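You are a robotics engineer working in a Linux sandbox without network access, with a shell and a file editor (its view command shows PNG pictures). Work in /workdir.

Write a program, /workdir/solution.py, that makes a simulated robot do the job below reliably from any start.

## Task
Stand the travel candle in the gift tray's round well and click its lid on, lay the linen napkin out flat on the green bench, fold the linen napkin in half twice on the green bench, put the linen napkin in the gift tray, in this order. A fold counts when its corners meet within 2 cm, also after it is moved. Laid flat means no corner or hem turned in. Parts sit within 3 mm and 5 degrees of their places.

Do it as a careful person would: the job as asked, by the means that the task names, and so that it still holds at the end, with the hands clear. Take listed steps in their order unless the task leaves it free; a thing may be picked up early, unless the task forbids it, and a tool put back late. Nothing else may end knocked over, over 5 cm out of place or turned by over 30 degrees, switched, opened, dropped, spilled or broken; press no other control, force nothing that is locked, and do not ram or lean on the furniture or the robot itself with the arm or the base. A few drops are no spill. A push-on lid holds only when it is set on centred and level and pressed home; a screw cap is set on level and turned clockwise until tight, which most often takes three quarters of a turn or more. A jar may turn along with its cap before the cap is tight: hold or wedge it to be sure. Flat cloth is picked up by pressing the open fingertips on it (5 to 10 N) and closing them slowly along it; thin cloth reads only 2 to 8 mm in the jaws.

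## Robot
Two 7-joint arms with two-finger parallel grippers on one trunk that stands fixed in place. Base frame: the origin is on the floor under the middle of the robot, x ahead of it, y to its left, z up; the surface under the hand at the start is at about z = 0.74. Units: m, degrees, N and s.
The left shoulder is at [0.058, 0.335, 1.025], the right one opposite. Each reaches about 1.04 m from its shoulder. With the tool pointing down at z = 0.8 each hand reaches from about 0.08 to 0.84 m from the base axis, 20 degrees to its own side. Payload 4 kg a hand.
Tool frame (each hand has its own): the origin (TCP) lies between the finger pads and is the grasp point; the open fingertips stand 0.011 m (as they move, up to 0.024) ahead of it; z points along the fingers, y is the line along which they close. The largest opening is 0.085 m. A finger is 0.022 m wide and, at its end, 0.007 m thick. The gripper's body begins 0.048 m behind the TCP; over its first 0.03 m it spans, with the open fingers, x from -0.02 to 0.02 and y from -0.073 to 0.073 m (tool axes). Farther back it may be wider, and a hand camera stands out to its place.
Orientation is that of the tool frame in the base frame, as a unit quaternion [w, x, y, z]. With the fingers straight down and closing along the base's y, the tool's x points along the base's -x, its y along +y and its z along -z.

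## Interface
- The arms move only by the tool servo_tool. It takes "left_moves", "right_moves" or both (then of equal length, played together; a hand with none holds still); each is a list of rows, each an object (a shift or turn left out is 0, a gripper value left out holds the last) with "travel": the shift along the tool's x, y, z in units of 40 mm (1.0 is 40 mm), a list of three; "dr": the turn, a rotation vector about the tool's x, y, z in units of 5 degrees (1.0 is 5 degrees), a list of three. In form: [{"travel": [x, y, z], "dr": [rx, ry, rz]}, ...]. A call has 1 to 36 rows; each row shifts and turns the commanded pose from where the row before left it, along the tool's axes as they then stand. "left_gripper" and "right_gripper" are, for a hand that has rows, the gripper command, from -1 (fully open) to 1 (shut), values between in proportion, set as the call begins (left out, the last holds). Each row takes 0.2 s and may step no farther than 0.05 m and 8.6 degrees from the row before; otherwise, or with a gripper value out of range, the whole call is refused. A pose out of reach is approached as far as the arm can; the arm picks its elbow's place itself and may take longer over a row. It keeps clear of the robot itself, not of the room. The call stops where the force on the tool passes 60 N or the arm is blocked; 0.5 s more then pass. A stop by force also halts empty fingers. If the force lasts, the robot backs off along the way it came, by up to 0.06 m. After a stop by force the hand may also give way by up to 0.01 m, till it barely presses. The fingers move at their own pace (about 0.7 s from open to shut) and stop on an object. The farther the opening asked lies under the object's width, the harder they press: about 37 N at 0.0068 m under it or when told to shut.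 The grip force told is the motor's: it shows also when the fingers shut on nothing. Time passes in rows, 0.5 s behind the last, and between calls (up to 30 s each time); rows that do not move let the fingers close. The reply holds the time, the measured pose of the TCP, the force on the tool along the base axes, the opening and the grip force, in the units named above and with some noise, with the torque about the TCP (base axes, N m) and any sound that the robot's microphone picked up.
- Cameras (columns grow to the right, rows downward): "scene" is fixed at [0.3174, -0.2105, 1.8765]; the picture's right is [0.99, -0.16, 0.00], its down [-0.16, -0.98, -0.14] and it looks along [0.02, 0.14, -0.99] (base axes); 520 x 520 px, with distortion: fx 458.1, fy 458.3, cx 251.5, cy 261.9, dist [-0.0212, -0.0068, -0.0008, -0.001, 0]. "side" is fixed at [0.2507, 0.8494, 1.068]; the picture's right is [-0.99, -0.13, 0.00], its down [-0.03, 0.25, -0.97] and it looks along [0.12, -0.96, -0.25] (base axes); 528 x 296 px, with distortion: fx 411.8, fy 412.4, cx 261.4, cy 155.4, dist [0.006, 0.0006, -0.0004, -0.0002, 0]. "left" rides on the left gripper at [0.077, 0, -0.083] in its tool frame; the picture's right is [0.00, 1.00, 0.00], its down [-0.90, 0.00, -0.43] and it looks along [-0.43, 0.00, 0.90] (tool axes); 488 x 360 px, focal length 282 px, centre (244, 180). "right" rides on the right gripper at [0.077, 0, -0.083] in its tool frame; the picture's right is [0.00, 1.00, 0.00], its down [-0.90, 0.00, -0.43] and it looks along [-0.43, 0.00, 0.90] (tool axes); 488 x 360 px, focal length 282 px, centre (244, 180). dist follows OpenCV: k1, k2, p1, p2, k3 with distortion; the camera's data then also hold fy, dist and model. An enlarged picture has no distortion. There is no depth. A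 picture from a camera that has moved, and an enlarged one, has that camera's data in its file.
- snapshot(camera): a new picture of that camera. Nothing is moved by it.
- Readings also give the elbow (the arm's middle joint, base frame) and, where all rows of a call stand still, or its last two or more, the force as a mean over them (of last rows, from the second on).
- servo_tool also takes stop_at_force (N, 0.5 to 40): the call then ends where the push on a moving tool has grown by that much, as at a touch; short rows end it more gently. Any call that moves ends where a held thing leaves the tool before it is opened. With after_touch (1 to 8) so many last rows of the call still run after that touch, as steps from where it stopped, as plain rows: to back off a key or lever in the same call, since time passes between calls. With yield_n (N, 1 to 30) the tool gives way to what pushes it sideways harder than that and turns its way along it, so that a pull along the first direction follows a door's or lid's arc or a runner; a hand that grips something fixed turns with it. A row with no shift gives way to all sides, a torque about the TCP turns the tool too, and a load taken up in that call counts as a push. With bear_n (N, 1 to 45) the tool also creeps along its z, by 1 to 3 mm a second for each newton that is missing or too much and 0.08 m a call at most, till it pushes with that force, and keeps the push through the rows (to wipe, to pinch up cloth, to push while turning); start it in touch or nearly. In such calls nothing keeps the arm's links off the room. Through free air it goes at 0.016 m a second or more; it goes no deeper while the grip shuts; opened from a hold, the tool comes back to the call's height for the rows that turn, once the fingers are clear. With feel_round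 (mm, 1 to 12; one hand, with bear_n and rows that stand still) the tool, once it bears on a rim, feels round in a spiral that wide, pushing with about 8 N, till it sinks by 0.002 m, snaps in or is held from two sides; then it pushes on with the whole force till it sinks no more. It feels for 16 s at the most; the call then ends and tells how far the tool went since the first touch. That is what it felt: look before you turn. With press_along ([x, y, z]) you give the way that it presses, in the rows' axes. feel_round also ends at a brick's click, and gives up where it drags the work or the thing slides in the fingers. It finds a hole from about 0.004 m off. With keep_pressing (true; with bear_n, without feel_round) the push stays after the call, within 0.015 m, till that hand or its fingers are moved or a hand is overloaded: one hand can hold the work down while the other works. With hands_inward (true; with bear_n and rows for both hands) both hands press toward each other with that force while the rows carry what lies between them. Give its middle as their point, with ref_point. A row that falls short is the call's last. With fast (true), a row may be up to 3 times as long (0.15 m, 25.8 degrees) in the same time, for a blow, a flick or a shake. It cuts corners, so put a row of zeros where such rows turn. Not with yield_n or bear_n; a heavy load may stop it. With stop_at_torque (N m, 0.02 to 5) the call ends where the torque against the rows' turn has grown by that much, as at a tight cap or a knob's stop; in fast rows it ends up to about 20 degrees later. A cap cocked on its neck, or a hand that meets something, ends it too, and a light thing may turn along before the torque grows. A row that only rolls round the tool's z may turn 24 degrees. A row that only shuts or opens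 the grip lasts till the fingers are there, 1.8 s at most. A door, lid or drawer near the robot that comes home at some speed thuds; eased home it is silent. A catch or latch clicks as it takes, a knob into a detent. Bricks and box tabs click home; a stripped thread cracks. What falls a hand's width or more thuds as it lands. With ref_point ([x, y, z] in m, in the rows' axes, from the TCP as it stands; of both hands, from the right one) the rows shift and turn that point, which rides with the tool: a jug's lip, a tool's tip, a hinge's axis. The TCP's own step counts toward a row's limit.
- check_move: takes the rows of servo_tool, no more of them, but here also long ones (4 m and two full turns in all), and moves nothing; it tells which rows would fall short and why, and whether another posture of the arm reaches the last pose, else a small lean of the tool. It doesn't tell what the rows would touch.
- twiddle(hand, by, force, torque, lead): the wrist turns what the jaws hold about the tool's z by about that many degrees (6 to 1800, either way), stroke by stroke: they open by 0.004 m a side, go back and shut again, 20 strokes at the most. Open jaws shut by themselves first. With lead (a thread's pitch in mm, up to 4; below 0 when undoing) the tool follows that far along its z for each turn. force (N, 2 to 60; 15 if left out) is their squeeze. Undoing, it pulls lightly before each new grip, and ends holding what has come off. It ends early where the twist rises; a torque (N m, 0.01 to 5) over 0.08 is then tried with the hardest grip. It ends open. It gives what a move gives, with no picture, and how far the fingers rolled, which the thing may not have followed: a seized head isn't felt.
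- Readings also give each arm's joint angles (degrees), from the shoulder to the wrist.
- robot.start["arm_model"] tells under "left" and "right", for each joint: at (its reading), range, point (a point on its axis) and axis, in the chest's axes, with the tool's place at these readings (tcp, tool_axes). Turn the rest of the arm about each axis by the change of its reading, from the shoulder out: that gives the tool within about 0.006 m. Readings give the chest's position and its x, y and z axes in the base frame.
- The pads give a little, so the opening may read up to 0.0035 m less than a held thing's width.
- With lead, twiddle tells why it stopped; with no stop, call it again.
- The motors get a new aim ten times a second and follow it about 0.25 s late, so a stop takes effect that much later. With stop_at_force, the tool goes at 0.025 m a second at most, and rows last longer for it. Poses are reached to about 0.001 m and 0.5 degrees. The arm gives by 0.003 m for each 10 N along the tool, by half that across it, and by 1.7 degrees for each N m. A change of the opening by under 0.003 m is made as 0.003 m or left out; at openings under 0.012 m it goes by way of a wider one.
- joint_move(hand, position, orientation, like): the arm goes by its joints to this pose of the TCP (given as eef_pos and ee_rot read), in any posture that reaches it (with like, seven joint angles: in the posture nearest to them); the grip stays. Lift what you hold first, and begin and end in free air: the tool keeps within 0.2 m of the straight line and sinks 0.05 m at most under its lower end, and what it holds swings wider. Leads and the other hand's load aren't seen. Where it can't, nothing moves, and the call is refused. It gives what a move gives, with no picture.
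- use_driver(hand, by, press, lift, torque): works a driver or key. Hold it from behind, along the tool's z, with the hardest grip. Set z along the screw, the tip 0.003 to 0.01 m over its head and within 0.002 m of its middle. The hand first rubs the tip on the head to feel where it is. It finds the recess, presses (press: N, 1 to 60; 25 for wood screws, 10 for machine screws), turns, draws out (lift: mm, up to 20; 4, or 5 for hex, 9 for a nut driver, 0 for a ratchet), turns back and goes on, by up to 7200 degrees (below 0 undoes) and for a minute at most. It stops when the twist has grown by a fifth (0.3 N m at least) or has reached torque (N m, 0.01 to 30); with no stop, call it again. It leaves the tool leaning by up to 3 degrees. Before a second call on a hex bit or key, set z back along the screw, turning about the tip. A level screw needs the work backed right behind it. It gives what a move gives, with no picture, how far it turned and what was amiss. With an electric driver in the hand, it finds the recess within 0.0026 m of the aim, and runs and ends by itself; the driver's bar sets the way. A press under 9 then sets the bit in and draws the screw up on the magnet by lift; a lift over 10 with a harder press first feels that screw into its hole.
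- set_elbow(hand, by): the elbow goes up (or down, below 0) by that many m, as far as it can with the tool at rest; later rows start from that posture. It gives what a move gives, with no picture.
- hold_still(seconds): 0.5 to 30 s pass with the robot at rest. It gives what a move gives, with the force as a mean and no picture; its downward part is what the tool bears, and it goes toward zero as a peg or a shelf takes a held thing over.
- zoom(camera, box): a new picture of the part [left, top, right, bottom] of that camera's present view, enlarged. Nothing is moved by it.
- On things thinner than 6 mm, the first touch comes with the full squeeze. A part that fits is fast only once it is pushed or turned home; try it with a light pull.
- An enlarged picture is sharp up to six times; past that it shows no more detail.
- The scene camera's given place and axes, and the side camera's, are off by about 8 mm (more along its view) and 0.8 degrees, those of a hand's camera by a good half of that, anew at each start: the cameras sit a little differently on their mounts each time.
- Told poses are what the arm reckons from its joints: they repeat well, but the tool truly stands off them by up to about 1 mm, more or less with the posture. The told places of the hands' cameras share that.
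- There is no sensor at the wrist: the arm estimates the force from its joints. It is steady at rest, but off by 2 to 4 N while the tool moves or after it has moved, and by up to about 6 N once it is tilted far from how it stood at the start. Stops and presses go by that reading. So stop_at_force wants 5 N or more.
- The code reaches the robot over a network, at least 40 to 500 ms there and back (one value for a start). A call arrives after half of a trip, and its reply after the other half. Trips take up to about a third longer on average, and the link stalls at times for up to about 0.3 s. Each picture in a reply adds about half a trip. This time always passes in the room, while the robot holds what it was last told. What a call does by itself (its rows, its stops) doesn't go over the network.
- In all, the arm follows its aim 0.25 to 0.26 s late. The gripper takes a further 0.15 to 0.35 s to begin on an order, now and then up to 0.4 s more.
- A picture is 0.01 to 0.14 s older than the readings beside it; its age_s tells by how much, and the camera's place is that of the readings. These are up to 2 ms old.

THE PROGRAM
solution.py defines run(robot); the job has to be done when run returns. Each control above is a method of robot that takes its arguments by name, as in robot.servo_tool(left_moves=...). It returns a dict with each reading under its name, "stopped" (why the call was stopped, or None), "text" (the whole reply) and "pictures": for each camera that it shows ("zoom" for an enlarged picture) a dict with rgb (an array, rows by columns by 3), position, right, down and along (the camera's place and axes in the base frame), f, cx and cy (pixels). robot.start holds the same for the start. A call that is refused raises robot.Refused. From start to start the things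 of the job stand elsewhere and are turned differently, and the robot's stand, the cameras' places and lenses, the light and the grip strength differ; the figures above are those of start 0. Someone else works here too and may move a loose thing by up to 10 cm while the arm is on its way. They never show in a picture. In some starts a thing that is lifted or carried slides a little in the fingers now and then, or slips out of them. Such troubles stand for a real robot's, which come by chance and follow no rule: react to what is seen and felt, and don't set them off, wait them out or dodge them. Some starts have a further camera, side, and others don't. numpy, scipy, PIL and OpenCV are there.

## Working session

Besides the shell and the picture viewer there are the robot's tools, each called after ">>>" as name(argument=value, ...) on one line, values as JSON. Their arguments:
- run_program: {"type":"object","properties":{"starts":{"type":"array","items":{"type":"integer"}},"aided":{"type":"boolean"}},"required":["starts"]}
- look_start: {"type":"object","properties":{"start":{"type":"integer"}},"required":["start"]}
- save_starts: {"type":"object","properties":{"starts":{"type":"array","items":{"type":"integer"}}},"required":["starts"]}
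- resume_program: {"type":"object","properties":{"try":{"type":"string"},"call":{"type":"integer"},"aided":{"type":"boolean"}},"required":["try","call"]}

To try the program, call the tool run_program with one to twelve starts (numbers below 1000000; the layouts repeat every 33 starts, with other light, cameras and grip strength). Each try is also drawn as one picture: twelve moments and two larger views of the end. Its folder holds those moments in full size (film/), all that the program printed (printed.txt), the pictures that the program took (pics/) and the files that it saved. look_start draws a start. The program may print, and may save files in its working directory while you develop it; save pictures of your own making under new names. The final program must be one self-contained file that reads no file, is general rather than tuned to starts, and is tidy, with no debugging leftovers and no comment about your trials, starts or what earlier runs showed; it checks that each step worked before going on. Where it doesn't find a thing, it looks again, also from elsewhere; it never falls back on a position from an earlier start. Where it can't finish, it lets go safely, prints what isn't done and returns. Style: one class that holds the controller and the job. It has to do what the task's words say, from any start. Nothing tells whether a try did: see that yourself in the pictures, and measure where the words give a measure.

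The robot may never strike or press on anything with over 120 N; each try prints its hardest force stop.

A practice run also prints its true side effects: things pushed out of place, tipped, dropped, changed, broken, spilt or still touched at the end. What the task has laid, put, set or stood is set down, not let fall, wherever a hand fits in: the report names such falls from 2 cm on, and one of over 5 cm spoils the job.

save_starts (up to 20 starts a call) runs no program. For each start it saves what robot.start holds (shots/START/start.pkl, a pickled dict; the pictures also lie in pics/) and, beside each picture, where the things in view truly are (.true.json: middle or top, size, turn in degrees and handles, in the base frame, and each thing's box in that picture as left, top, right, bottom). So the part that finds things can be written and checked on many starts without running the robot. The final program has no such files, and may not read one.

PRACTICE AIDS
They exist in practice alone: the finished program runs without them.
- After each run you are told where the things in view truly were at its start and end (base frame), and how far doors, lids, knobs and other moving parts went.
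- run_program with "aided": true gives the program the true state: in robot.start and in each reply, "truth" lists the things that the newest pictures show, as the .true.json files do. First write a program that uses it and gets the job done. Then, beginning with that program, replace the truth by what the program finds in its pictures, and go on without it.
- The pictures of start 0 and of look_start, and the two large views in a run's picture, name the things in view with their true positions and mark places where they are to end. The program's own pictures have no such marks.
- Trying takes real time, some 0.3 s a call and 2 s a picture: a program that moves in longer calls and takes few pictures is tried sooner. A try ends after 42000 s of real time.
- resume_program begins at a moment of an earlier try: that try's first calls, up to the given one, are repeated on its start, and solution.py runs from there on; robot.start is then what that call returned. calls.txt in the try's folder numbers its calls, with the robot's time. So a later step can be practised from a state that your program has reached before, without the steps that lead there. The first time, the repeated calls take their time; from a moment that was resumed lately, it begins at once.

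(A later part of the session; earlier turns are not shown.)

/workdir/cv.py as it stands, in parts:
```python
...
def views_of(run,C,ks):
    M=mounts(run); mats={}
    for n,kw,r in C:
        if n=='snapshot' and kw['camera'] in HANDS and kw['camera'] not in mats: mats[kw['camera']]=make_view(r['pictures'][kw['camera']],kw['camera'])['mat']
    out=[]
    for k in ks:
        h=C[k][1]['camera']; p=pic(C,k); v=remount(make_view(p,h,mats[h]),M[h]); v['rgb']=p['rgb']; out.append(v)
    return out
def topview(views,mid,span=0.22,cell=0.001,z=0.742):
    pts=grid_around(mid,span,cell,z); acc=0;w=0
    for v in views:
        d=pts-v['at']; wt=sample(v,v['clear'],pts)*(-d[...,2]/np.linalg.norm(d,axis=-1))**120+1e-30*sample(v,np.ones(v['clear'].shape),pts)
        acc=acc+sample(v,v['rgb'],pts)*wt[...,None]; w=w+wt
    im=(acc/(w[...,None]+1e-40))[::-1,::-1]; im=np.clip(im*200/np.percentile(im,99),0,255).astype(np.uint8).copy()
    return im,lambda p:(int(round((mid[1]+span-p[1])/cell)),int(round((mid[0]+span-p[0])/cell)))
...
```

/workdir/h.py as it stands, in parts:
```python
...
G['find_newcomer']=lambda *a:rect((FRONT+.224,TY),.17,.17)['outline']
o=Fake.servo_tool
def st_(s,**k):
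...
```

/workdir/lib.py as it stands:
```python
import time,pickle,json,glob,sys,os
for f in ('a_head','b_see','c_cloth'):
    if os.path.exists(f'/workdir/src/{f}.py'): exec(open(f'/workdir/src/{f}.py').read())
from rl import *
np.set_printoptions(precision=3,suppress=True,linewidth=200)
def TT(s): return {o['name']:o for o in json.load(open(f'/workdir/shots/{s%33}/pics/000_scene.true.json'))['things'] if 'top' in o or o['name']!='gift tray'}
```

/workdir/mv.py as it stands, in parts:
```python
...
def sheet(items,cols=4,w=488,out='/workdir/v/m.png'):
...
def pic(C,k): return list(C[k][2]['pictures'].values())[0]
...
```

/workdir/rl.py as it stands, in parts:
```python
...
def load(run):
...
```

View /workdir/v/m.png

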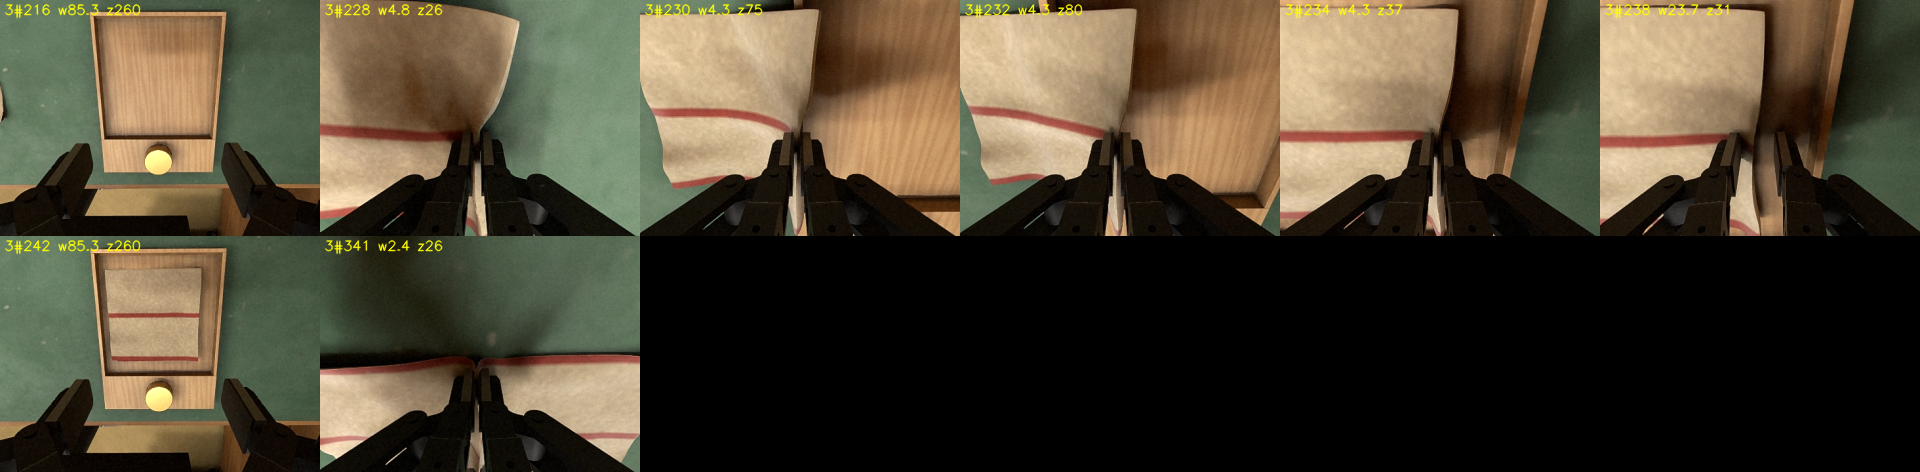

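```bash
cd /workdir; cat > an9.py <<'E'
import sys,re,ast,glob,numpy as np,itertools
np.set_printoptions(precision=0,suppress=True,linewidth=220)
def fit(c):
    best=None
    for sq in (np.array([[1,1],[-1,1],[-1,-1],[1,-1]])*167.,np.array([[1,1],[1,-1],[-1,-1],[-1,1]])*167.):
        a=c[:,:2]-c[:,:2].mean(0); u,s,vt=np.linalg.svd(sq.T@a); R=u@vt
        if np.linalg.det(R)<0: continue
        m=sq@R; e=((m-a)**2).sum()
        if best is None or e<best[0]: best=(e,m,a)
    return best
for run in sys.argv[1:]:
    L=open(f'runs/{run}/log.txt').read().split('\n'); S=[];n=0;last=None
    for l in L:
        m=re.match(r'#(\d+)',l)
        if m: n=int(m.group(1))
        m=re.search(r'nap (\[\[.*?\]\]) open (\S+) top (\S+)',l)
        if m: last=(np.array(ast.literal_eval(m.group(1)))*1e3-[0,0,740],float(m.group(2)),float(m.group(3)))
        s=l.strip()
        if s.startswith('STATE') and last: S.append((n,s,*last))
    for a,b in zip(S,S[1:]):
        if a[3]>0.95 and 0.45<b[3]<0.56:
            c,d=a[2],b[2]
            prs=sorted(itertools.combinations(range(4),2),key=lambda p:np.linalg.norm(d[p[0]]-d[p[1]]))[:2]
            print(run,a[0],a[1][6:22],'z',c[:,2],'diag02 %.0f diag13 %.0f'%(np.linalg.norm((c[0]-c[2])[:2]),np.linalg.norm((c[1]-c[3])[:2])),'x',c[:,0],'y',c[:,1],'=>',b[1][6:21],[(p,(d[p[1]]-d[p[0]]).round().astype(int).tolist()) for p in prs])
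E
python an9.py $(ls runs | grep -E '^01[1234]')
```

```text
013_start1 280 [337, 338] h11 a z [8. 7. 1. 2.] diag02 473 diag13 461 x [867. 541. 535. 869.] y [-171. -167.  166.  157.] => [169, 340] h21  [((2, 3), [-4, -10, 0]), ((0, 1), [6, 1, 13])]
013_start2 154 [339, 340] h13 a z [1. 2. 6. 1.] diag02 473 diag13 468 x [731. 396. 395. 729.] y [-164. -157.  169.  172.] => [166, 345] h17  [((2, 3), [-9, -5, -6]), ((0, 1), [9, 15, 2])]
013_start27 193 [337, 339] h7 a0 z [1. 4. 2. 3.] diag02 473 diag13 467 x [403. 735. 737. 405.] y [-166. -160.  169.  170.] => [170, 339] h8 a [((2, 3), [1, 2, 3]), ((0, 1), [6, -5, -2])]
013_start3 173 [336, 337] h12 a z [ 1. 13. 11.  1.] diag02 468 diag13 455 x [395. 720. 730. 402.] y [-157. -151.  170.  175.] => [171, 338] h11  [((2, 3), [-5, 5, 3]), ((0, 1), [24, -8, 0])]
013_start3 316 [338, 338] h9 a0 z [1. 1. 1. 1.] diag02 470 diag13 467 x [731. 399. 397. 728.] y [-166. -165.  165.  166.] => [167, 339] h11  [((2, 3), [-3, -4, -1]), ((0, 1), [3, 6, 0])]
013_start4 237 [336, 336] h11 a z [2. 1. 2. 1.] diag02 471 diag13 463 x [726. 396. 384. 713.] y [ 171.  180. -153. -157.] => [170, 340] h11  [((0, 1), [-7, 2, 0]), ((2, 3), [7, -3, 0])]
013_start7 196 [336, 337] h13 a z [4. 3. 1. 1.] diag02 470 diag13 458 x [806. 805. 481. 472.] y [ 213. -116. -126.  199.] => [168, 339] h9 a [((1, 2), [-5, -9, 0]), ((0, 3), [-15, -1, 2])]
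013_start8 181 [339, 339] h10 a z [1. 1. 1. 1.] diag02 472 diag13 467 x [734. 401. 400. 733.] y [-166. -166.  168.  162.] => [170, 343] h11  [((0, 1), [2, 6, 0]), ((2, 3), [-1, -5, -4])]
013_start9 230 [336, 337] h7 a0 z [ 1.  1. 10.  1.] diag02 467 diag13 467 x [396. 402. 731. 732.] y [-157.  171.  169. -160.] => [170, 339] h12  [((0, 3), [1, -3, 0]), ((1, 2), [8, -5, 0])]
014_start11 173 [339, 342] h12 a z [1. 2. 1. 1.] diag02 474 diag13 467 x [359. 692. 697. 365.] y [ 166.  166. -167. -167.] => [170, 352] h22  [((0, 1), [22, -17, -5]), ((2, 3), [10, 28, 0])]
014_start12 160 [335, 338] h12 a z [1. 1. 1. 1.] diag02 472 diag13 465 x [401. 395. 726. 734.] y [ 165. -163. -177.  156.] => [171, 339] h7 a [((0, 3), [1, -3, 0]), ((1, 2), [3, -5, 1])]
014_start15 163 [338, 339] h5 a0 z [1. 1. 3. 1.] diag02 474 diag13 472 x [400. 400. 736. 732.] y [ 166. -168. -169.  168.] => [173, 339] h13  [((0, 3), [4, -2, 0]), ((1, 2), [-10, -19, -9])]
014_start16 264 [340, 340] h12 a z [1. 1. 1. 3.] diag02 468 diag13 474 x [784. 778. 444. 452.] y [-153.  175.  168. -169.] => [161, 341] h12  [((0, 3), [-28, 17, 23]), ((1, 2), [-57, 5, 13])]
014_start17 165 [336, 341] h9 a0 z [1. 1. 1. 1.] diag02 476 diag13 466 x [467. 467. 803. 799.] y [ 163. -170. -174.  157.] => [174, 339] h14  [((0, 3), [-15, 18, 0]), ((1, 2), [74, -54, -3])]
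014_start18 247 [339, 340] h9 a0 z [1. 1. 1. 1.] diag02 475 diag13 471 x [437. 443. 778. 773.] y [ 166. -170. -164.  166.] => [173, 341] h8 a [((1, 2), [1, -1, 1]), ((0, 3), [2, -4, 0])]
014_start19 311 [340, 341] h10 a z [ 1.  9.  5. 11.] diag02 474 diag13 457 x [427. 411. 740. 753.] y [-170.  160.  186. -143.] => [172, 341] h7 a [((1, 2), [1, 4, 8]), ((0, 3), [-5, 11, 14])]
014_start21 190 [337, 338] h11 a z [3. 9. 1. 1.] diag02 466 diag13 472 x [409. 737. 730. 398.] y [-167. -162.  171.  167.] => [175, 336] h10  [((2, 3), [-1, 2, 0]), ((0, 1), [2, -2, 3])]
014_start21 325 [336, 338] h7 a0 z [ 1.  3. 11.  3.] diag02 471 diag13 472 x [731. 395. 401. 731.] y [-176. -172.  160.  159.] => [172, 337] h17  [((0, 1), [-1, 3, -1]), ((2, 3), [3, -2, 6])]
```

```bash
cd /workdir; for r in $(ls runs | grep -E '^01[1234]'); do grep -n -B4 "^    LOST" runs/$r/log.txt | sed -E 's/^[0-9]+[-:]//; s/\{.left_moves.: ([0-9]+), .right_moves.: [0-9]+/{\1/; s/servo_tool //; s/real [0-9]+ //; s/ F\[[^]]*\]//g' | grep -v '^--' | cut -c1-260 | sed "s/^/${r#0} /" ; done | grep -vE "snapshot|STATE|CHOICE" | awk '{print}' | tail -90; grep -h -i -E "slip|slid|left the|leaves" runs/01*/log.txt | sed -E 's/.*\|\| //' | cut -c1-150 | sed -E 's/[0-9.]+/N/g' | sort | uniq -c | sort -rn | head
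```

```text
11_start24 #150 {2} t=354.3 | l [0.396, 0.0861, 0.7671] w0.046 g0.1 | r [0.6887, 0.0574, 0.7678] w0.0465 g0.1
11_start24 #151 {6, 'bear_n': 8} t=356.4 | l [0.3966, 0.0853, 0.7626] w0.0465 g1.4 | r [0.6908, 0.0586, 0.7644] w0.0467 g1.4
11_start24 #152 {2, 'bear_n': 8, 'left_gripper': 1.0, 'right_gripper': 1.0} t=362.6 | l [0.3971, 0.0854, 0.7652] w0.002 g11.2 | r [0.6915, 0.0594, 0.7671] w0.0013 g6.6
11_start24 #153 {18} t=366.5 | l [0.2988, 0.1516, 1.1349] w0.002 g11.2 | r [0.3738, -0.1248, 1.132] w0.0 g0.0 || stopped in row 16 (right hand): the held thing left the tool; the commanded pose is now the measured one
11_start24     LOST
12_start0 #127 {1} t=273.4 | l [0.4804, 0.0099, 0.7653] w0.002 g36.9 | r [0.7233, -0.0824, 0.7664] w0.0032 g5.1
12_start0     W 0.002 0.0032
12_start0 #128 {14} t=276.8 | l [0.5666, 0.1228, 1.0897] w0.002 g36.5 | r [0.5658, -0.1242, 1.091] w0.0032 g5.4
12_start0 #129 {36, 'stop_at_force': 5} t=279.9 | l [0.5669, 0.1413, 1.0912] w0.002 g37.0 | r [0.5657, -0.1423, 1.0904] w0.0 g11.5 || stopped in row 12 (left hand): the force on the tool changed by as much as was asked; the commanded pose now lies on the row's line, as 
12_start0     LOST
12_start10 #327 {13} t=817.8 | l [0.3078, 0.0787, 1.1825] w0.0032 g3.0 | r [0.3063, -0.078, 1.1826] w0.0025 g3.8
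12_start10 #328 {36, 'stop_at_force': 5} t=820.5 | l [0.3078, 0.109, 1.182] w0.002 g0.0 | r [0.3058, -0.1083, 1.1828] w0.0025 g3.6 || stopped in row 11 (left hand): the held thing left the tool; the commanded pose is now the measured one
12_start10     half 0.1056
12_start10 #329 {21} t=825.7 | l [0.7713, 0.1067, 0.7891] w0.0 g19.2 | r [0.7719, -0.1067, 0.7915] w0.0025 g4.1
12_start10     LOST
12_start19 #86 {2, 'bear_n': 8, 'left_gripper': 1.0, 'right_gripper': 1.0} t=170.5 | l [0.7248, 0.2516, 0.7651] w0.002 g34.2 | r [0.5784, 0.1517, 0.7664] w0.0017 g0.5
12_start19 #87 {1} t=171.3 | l [0.7248, 0.2516, 0.7651] w0.002 g34.1 | r [0.5784, 0.1517, 0.7664] w0.0017 g0.9
12_start19     W 0.002 0.0017
12_start19 #88 {18} t=176.3 | l [0.3012, 0.0818, 1.1812] w0.002 g34.5 | r [0.301, -0.0827, 1.182] w0.0 g28.7
12_start19     LOST
12_start24 #270 {16} t=715.7 | l [0.5968, 0.1195, 1.0874] w0.008 g24.8 | r [0.5975, -0.1199, 1.0893] w0.0025 g3.6
12_start24 #271 {36, 'stop_at_force': 5} t=722.7 | l [0.5966, 0.1801, 1.0891] w0.008 g24.4 | r [0.5983, -0.183, 1.0877] w0.0008 g0.4 || stopped in row 32 (right hand): the held thing left the tool; the commanded pose is now the measured one
12_start24     half 0.1786
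12_start24 #272 {9} t=726.2 | l [0.2976, 0.1915, 1.1057] w0.008 g24.1 | r [0.2974, -0.1642, 1.1047] w0.0 g22.9
12_start24     LOST
12_start7 #281 {1} t=726.7 | l [0.5722, 0.1923, 0.7667] w0.003 g4.5 | r [0.5715, -0.0546, 0.7657] w0.0027 g2.8
12_start7     W 0.003 0.0027
12_start7 #282 {9} t=729.4 | l [0.6431, 0.1691, 1.0893] w0.003 g4.2 | r [0.6422, -0.0682, 1.0891] w0.0023 g2.6
12_start7 #283 {36, 'stop_at_force': 5} t=733.4 | l [0.6445, 0.199, 1.0887] w0.003 g3.7 | r [0.6439, -0.096, 1.0902] w0.0 g16.4 || stopped in row 15 (right hand): the held thing left the tool; the commanded pose is now the measured one
12_start7     LOST
13_start26 #231 {1} t=540.2 | l [0.7175, 0.3732, 0.7662] w0.0047 g3.5 | r [0.7683, 0.0861, 0.7679] w0.0025 g4.3
13_start26     W 0.0047 0.0025
13_start26 #232 {18} t=544.4 | l [0.281, 0.2921, 1.1419] w0.0043 g2.8 | r [0.2804, 0.0118, 1.141] w0.0025 g3.8
13_start26 #233 {36, 'stop_at_force': 5} t=548.1 | l [0.2809, 0.3235, 1.1418] w0.0 g17.2 | r [0.28, -0.019, 1.1412] w0.0025 g3.7 || stopped in row 17 (left hand): the held thing left the tool; the commanded pose is now the measured one
13_start26     LOST
13_start26 #274 {2, 'bear_n': 8, 'left_gripper': 1.0, 'right_gripper': 1.0} t=660.2 | l [0.4928, 0.2636, 0.765] w0.0028 g4.1 | r [0.5272, -0.03, 0.7652] w0.0025 g2.0
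13_start26 #275 {1} t=661.2 | l [0.4928, 0.2636, 0.765] w0.0028 g3.2 | r [0.5272, -0.03, 0.7652] w0.0025 g2.1
13_start26     W 0.0028 0.0025
13_start26 #276 {10} t=663.8 | l [0.5666, 0.2936, 1.1401] w0.0025 g2.8 | r [0.5627, 0.0063, 1.1397] w0.0 g16.8
13_start26     LOST
13_start27 #122 {2, 'bear_n': 8, 'left_gripper': 1.0, 'right_gripper': 1.0} t=246.7 | l [0.7493, 0.0911, 0.7659] w0.004 g4.9 | r [0.5077, 0.034, 0.7658] w0.0053 g3.8
13_start27 #123 {1} t=247.5 | l [0.7493, 0.0911, 0.7659] w0.004 g5.1 | r [0.5077, 0.034, 0.7658] w0.0053 g4.1
13_start27     W 0.004 0.0053
13_start27 #124 {15} t=248.9 | l [0.7413, 0.0923, 0.9048] w0.0032 g3.7 | r [0.5128, 0.0348, 0.9054] w0.0 g26.0 || stopped in row 4 (right hand): the held thing left the tool; the commanded pose is now the measured one
13_start27     LOST
13_start4 #369 {1} t=829.2 | l [0.5426, 0.0655, 0.7653] w0.0025 g12.9 | r [0.6334, -0.0941, 0.7673] w0.0014 g6.3
13_start4     W 0.0025 0.0014
13_start4 #370 {10} t=831.9 | l [0.5659, 0.0855, 1.1407] w0.0022 g13.7 | r [0.5659, -0.0871, 1.14] w0.0011 g5.7
13_start4 #371 {36, 'stop_at_force': 5} t=839.6 | l [0.5676, 0.193, 1.1401] w0.0022 g12.6 | r [0.5677, -0.1948, 1.1406] w0.0 g0.0 || stopped in row 36 (right hand): the held thing left the tool; the commanded pose is now the measured one
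13_start4     LOST
13_start7 #278 {1} t=664.0 | l [0.8165, 0.1213, 0.7671] w0.0027 g2.8 | r [0.7075, 0.0176, 0.7686] w0.0027 g21.0
13_start7     W 0.0027 0.0027
13_start7 #279 {18} t=668.8 | l [0.3465, 0.124, 1.1408] w0.0008 g20.5 | r [0.3453, -0.0219, 1.1407] w0.0019 g21.3
13_start7 #280 {36, 'stop_at_force': 5} t=670.7 | l [0.3475, 0.1428, 1.1409] w0.0 g16.6 | r [0.3453, -0.0406, 1.1411] w0.0019 g20.9 || stopped in row 7 (left hand): the held thing left the tool; the commanded pose is now the measured one
13_start7     LOST
13_start9 #122 {2, 'bear_n': 8, 'left_gripper': 1.0, 'right_gripper': 1.0} t=272.4 | l [0.7478, 0.0643, 0.7669] w0.0009 g39.9 | r [0.544, -0.0133, 0.7646] w0.0021 g27.6
13_start9 #123 {1} t=273.4 | l [0.7478, 0.0643, 0.7669] w0.0009 g40.0 | r [0.544, -0.0133, 0.7646] w0.0021 g27.6
13_start9     W 0.0009 0.0021
13_start9 #124 {14} t=277.2 | l [0.566, 0.1032, 1.1391] w0.0003 g38.1 | r [0.5655, -0.1052, 1.139] w0.0021 g27.4
13_start9     LOST
14_start10 #237 {1} t=637.8 | l [0.6465, 0.1019, 0.7668] w0.0035 g7.9 | r [0.6255, -0.1133, 0.7654] w0.0025 g8.6
14_start10     W 0.0035 0.0025
14_start10 #238 {10} t=640.7 | l [0.6028, 0.1005, 1.139] w0.002 g3.0 | r [0.602, -0.1018, 1.1383] w0.0025 g8.1
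14_start10 #239 {36, 'stop_at_force': 5} t=645.0 | l [0.6056, 0.1535, 1.1394] w0.0005 g0.0 | r [0.6038, -0.1542, 1.139] w0.0025 g8.3 || stopped in row 18 (left hand): the held thing left the tool; the commanded pose is now the measured one
14_start10     LOST
14_start13 #130 {16} t=315.8 | l [0.5642, 0.1394, 1.1367] w0.0024 g3.5 | r [0.5666, -0.1424, 1.1372] w0.0024 g9.1
14_start13 #131 {36, 'stop_at_force': 5} t=320.0 | l [0.5634, 0.1676, 1.1375] w0.0007 g0.0 | r [0.5661, -0.1689, 1.1376] w0.0024 g9.6 || stopped in row 17 (left hand): the force on the tool changed by as much as was asked; the commanded pose now lies on the row's line, a
14_start13     half 0.1653
14_start13 #132 {7} t=322.4 | l [0.7852, 0.1675, 1.0888] w0.0 g21.4 | r [0.7848, -0.1679, 1.0886] w0.0024 g9.5
14_start13     LOST
14_start13 #220 {1} t=570.8 | l [0.3646, -0.0909, 0.765] w0.0024 g10.2 | r [0.6568, -0.0793, 0.7655] w0.0028 g4.1
14_start13     W 0.0024 0.0028
14_start13 #221 {16} t=572.5 | l [0.37, -0.0904, 0.9072] w0.0021 g9.6 | r [0.6503, -0.0795, 0.9103] w0.0024 g3.0 || left hand out of reach, approached as far as the arm can: row 4 (row 4: the arm would meet the other arm; short by 0.005 m and 0.0 degrees)
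14_start13 #222 {36, 'stop_at_force': 5} t=576.6 | l [0.3354, -0.0908, 0.9095] w0.0021 g10.0 | r [0.6845, -0.0788, 0.9079] w0.0 g21.6 || stopped in row 18 (right hand): the held thing left the tool; the commanded pose is now the measured one
14_start13     LOST
14_start13 #264 {1} t=701.2 | l [0.723, 0.2015, 0.7652] w0.0021 g26.7 | r [0.6403, 0.0182, 0.7661] w0.0018 g8.1
14_start13     W 0.0021 0.0018
14_start13 #265 {17} t=706.1 | l [0.2806, 0.095, 1.1416] w0.0021 g27.0 | r [0.2815, -0.0951, 1.1415] w0.001 g7.5
14_start13 #266 {36, 'stop_at_force': 5} t=711.1 | l [0.2801, 0.1513, 1.1415] w0.0021 g26.9 | r [0.2818, -0.1514, 1.1415] w0.0 g0.0 || stopped in row 21 (left hand): the force on the tool changed by as much as was asked; the commanded pose now lies on the row's line, as 
14_start13     LOST
14_start14 #149 {2, 'bear_n': 8, 'left_gripper': 1.0, 'right_gripper': 1.0} t=375.3 | l [0.5941, 0.003, 0.7661] w0.0073 g4.0 | r [0.8204, -0.0577, 0.7672] w0.0032 g7.1
14_start14 #150 {1} t=376.4 | l [0.5941, 0.003, 0.7661] w0.0073 g4.6 | r [0.8204, -0.0577, 0.7672] w0.0032 g6.2
14_start14     W 0.0073 0.0032
14_start14 #151 {19} t=378.2 | l [0.5978, 0.0017, 0.8782] w0.0 g25.0 | r [0.8124, -0.0565, 0.8785] w0.0019 g37.6 || stopped in row 4 (left hand): the held thing left the tool; the commanded pose is now the measured one
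14_start14     LOST
14_start15 #291 {1} t=617.7 | l [0.6382, 0.159, 0.7664] w0.0024 g4.0 | r [0.4947, -0.031, 0.7651] w0.0024 g6.2
14_start15     W 0.0024 0.0024
14_start15 #292 {11} t=620.6 | l [0.5655, 0.1132, 1.1385] w0.0024 g2.9 | r [0.5648, -0.1137, 1.1393] w0.0024 g5.6
14_start15 #293 {36, 'stop_at_force': 5} t=625.3 | l [0.5665, 0.1753, 1.1391] w0.0 g16.8 | r [0.5642, -0.1752, 1.1383] w0.0024 g6.1 || stopped in row 22 (left hand): the held thing left the tool; the commanded pose is now the measured one
14_start15     LOST
     15 stopped in row N (left hand): the held thing left the tool; the commanded pose is now the measured one
     13 stopped in row N (right hand): the held thing left the tool; the commanded pose is now the measured one
```

```bash
cd /workdir; grep -h -o "front [0-9.]*" runs/01[34]*/log.txt | tr '\n' ' '; for r in runs/01[34]*; do echo -n "$(basename $r) $(grep -h -o 'front [0-9.]*' $r/log.txt); "; done; echo; ls shots/12/pics shots/4/pics shots/2/pics; python - <<'E'
from cv import *
items=[]
import glob
for s in (12,2,4,0):
    for f in sorted(glob.glob(f'shots/{s}/pics/*.png')):
        if 'side' in f or 'scene' in f: items.append((f,cv2.imread(f)[...,::-1].copy()))
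C=load('014_start12')
for k in (2,3,4,5,6):
    if C[k][0]=='snapshot': items.append((str(k),pic(C,k)['rgb']))
sheet(items,3,640)
E
```

```text
front 0.258 front 0.456 front 0.23 front 0.308 front 0.31 front 0.304 front 0.228 front 0.352 front 0.298 front 0.4 front 0.254 front 0.304 front 0.36 front 0.31 front 0.228 front 0.254 front 0.404 front 0.264 front 0.412 front 0.404 front 0.406 front 0.354 front 0.254 front 0.36 013_start0 front 0.258; 013_start1 front 0.456; 013_start2 front 0.23; 013_start26 front 0.308; 013_start27 front 0.31; 013_start3 front 0.304; 013_start4 front 0.228; 013_start5 front 0.352; 013_start6 front 0.298; 013_start7 front 0.4; 013_start8 front 0.254; 013_start9 front 0.304; 014_start10 front 0.36; 014_start11 front 0.31; 014_start12 front 0.228; 014_start13 front 0.254; 014_start14 front 0.404; 014_start15 front 0.264; 014_start16 front 0.412; 014_start17 front 0.404; 014_start18 front 0.406; 014_start19 front 0.354; 014_start20 front 0.254; 014_start21 front 0.36; 
shots/12/pics:
000_left.json
000_left.png
000_left.true.json
000_right.json
000_right.png
000_right.true.json
000_scene.json
000_scene.png
000_scene.true.json
000_side.json
000_side.png
000_side.true.json

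shots/2/pics:
000_left.json
000_left.png
000_left.true.json
000_right.json
000_right.png
000_right.true.json
000_scene.json
000_scene.png
000_scene.true.json
000_side.json
000_side.png
000_side.true.json

shots/4/pics:
000_left.json
000_left.png
000_left.true.json
000_right.json
000_right.png
000_right.true.json
000_scene.json
000_scene.png
000_scene.true.json
000_side.json
000_side.png
000_side.true.json
```

View /workdir/v/m.png

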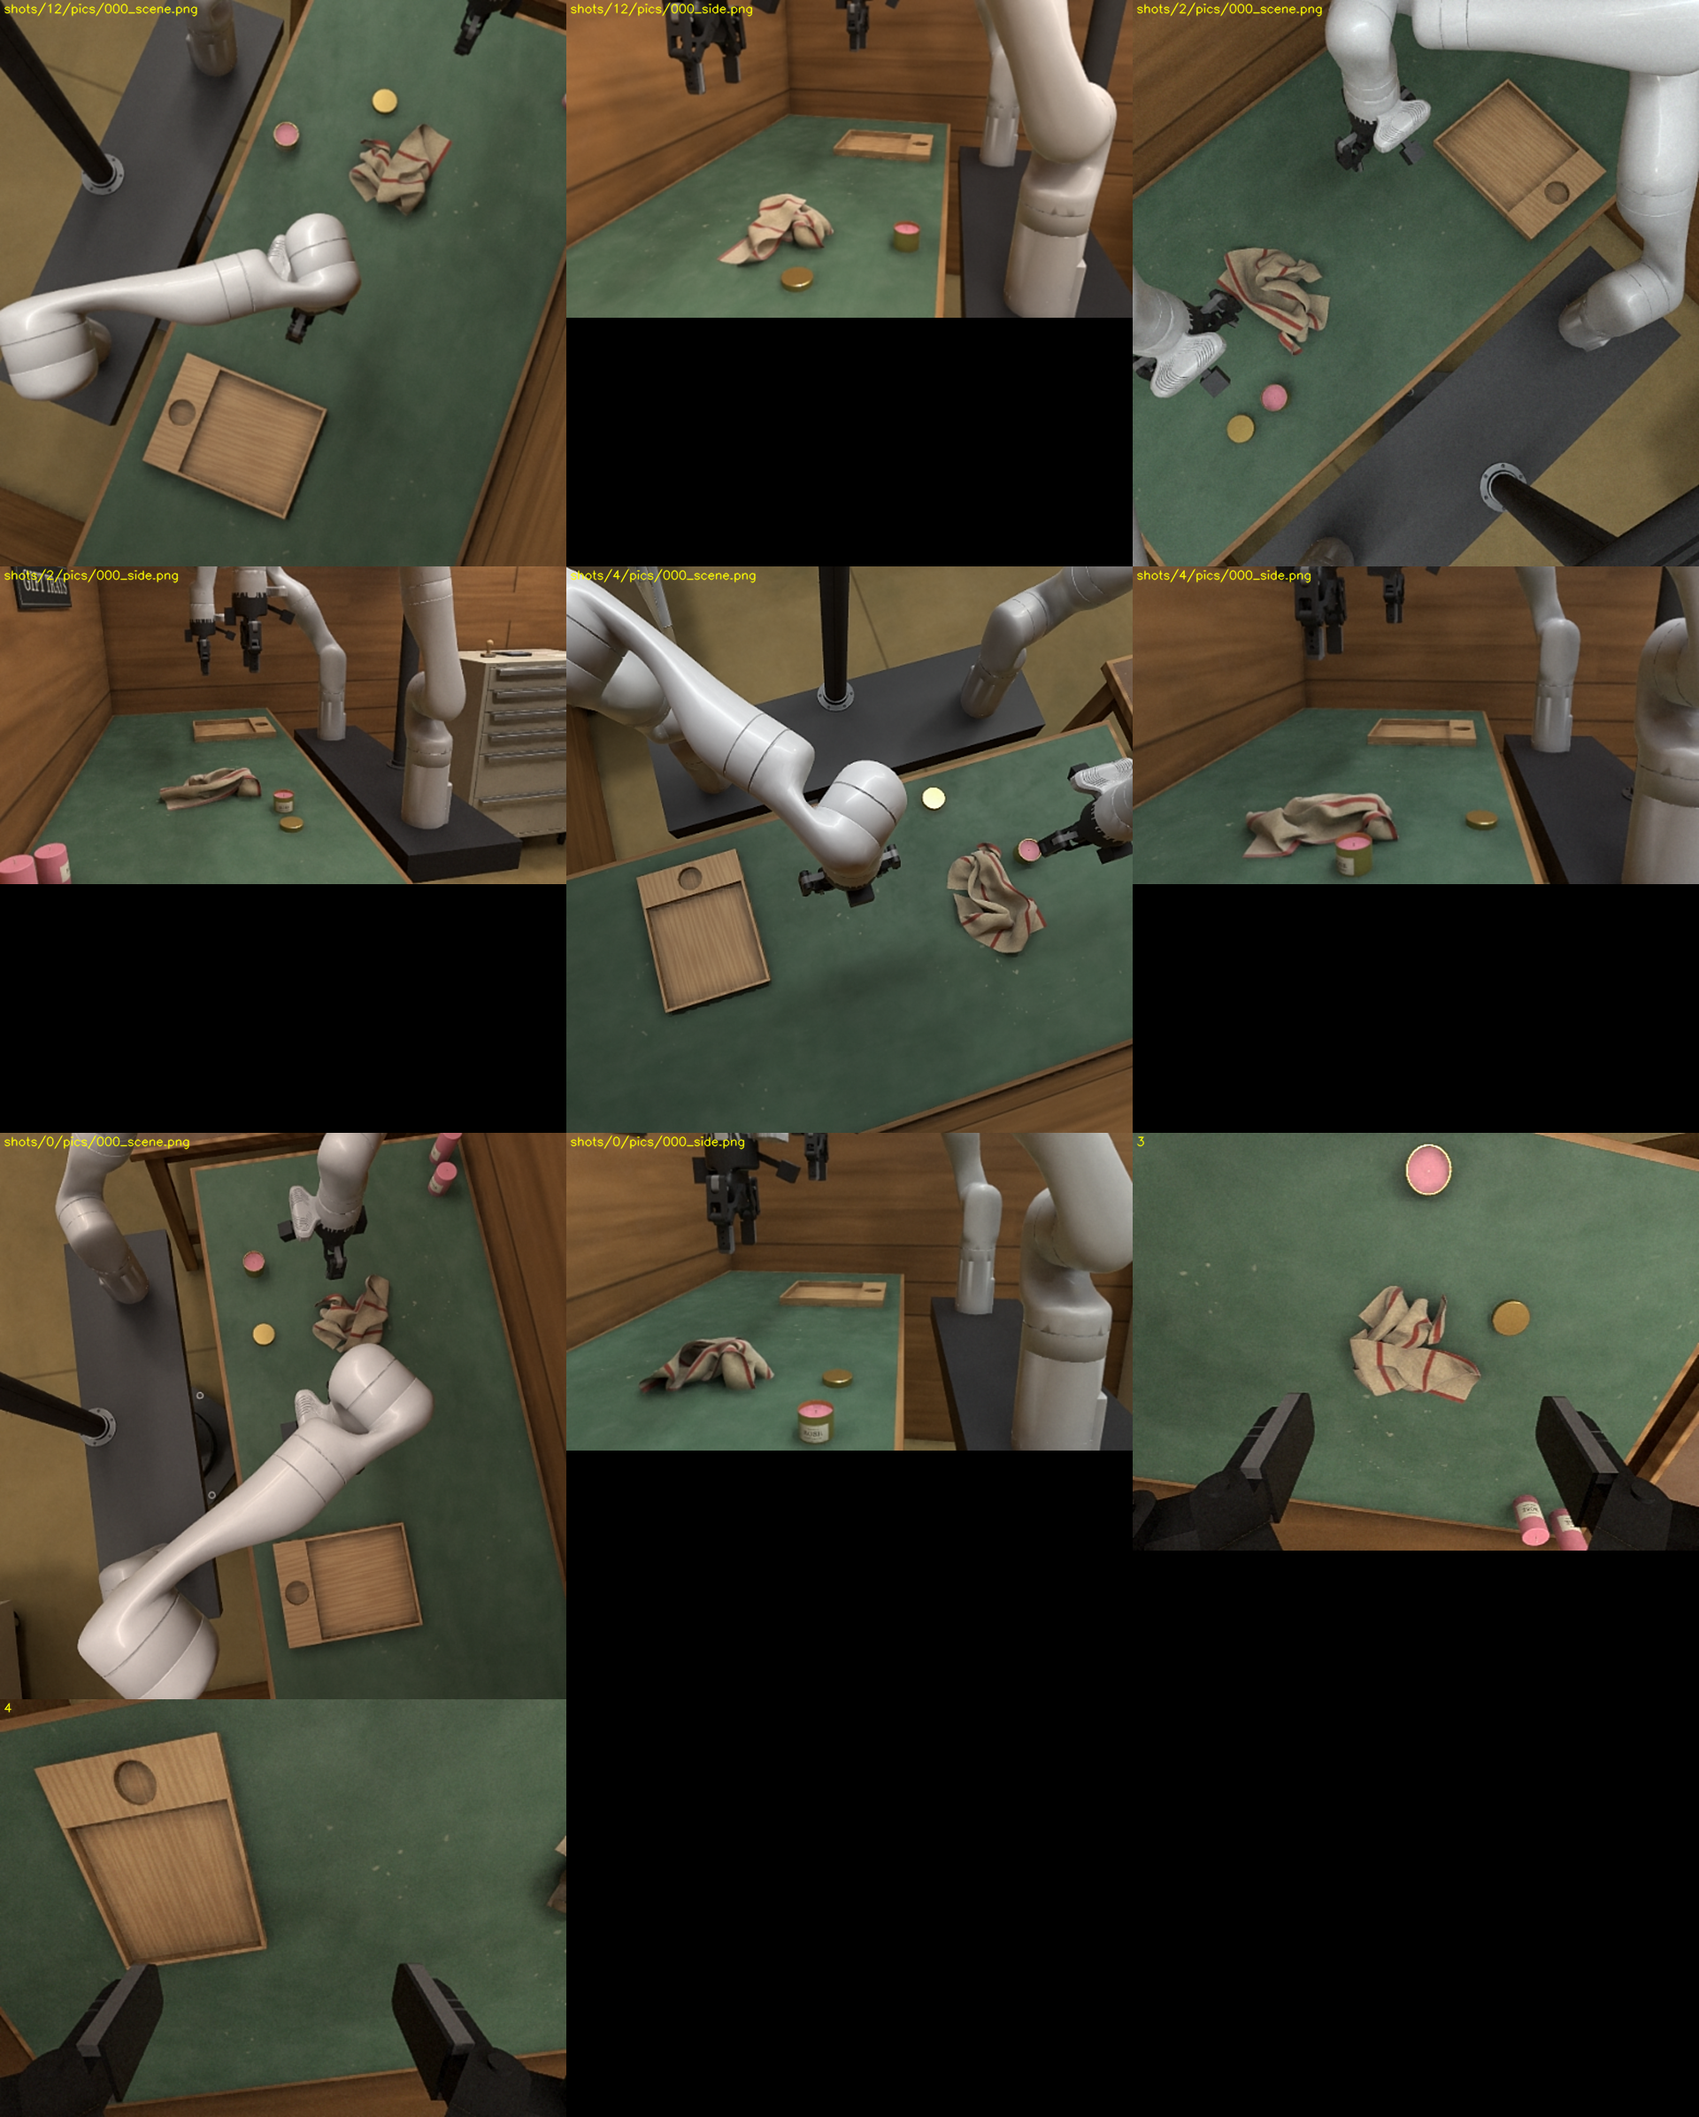

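```bash
cd /workdir; python - <<'E'
from cv import *
items=[]
for run,ks in (('014_start12',(204,206)),('013_start2',None),('014_start15',None),('014_start18',None)):
    C=load(run)
    if ks is None: ks=[k for k in range(1,22) if C[k][0]=='snapshot'][2:8]
    for k in ks:
        v=views_of(run,C,[k]); im,px=topview(v,np.array([0.25,v[0]['at'][1]]),0.2,0.001,0.74)
        for x in (0.1,0.15,0.2,0.25,0.3,0.35,0.4): cv2.line(im,(0,px((x,0))[1]),(25,px((x,0))[1]),(255,255,0),1); cv2.putText(im,str(x),(27,px((x,0))[1]+4),0,.35,(255,255,0),1)
        items.append((f'{run[4:]} {k} {np.round(v[0]["at"],2)}',im))
sheet(items,5,400)
E
```

```text
/workdir/cv.py:21: RuntimeWarning: divide by zero encountered in divide
  im=(acc/(w[...,None]+1e-40))[::-1,::-1]; im=np.clip(im*200/np.percentile(im,99),0,255).astype(np.uint8).copy()
/workdir/cv.py:21: RuntimeWarning: invalid value encountered in divide
  im=(acc/(w[...,None]+1e-40))[::-1,::-1]; im=np.clip(im*200/np.percentile(im,99),0,255).astype(np.uint8).copy()
/workdir/cv.py:21: RuntimeWarning: invalid value encountered in cast
  im=(acc/(w[...,None]+1e-40))[::-1,::-1]; im=np.clip(im*200/np.percentile(im,99),0,255).astype(np.uint8).copy()
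```

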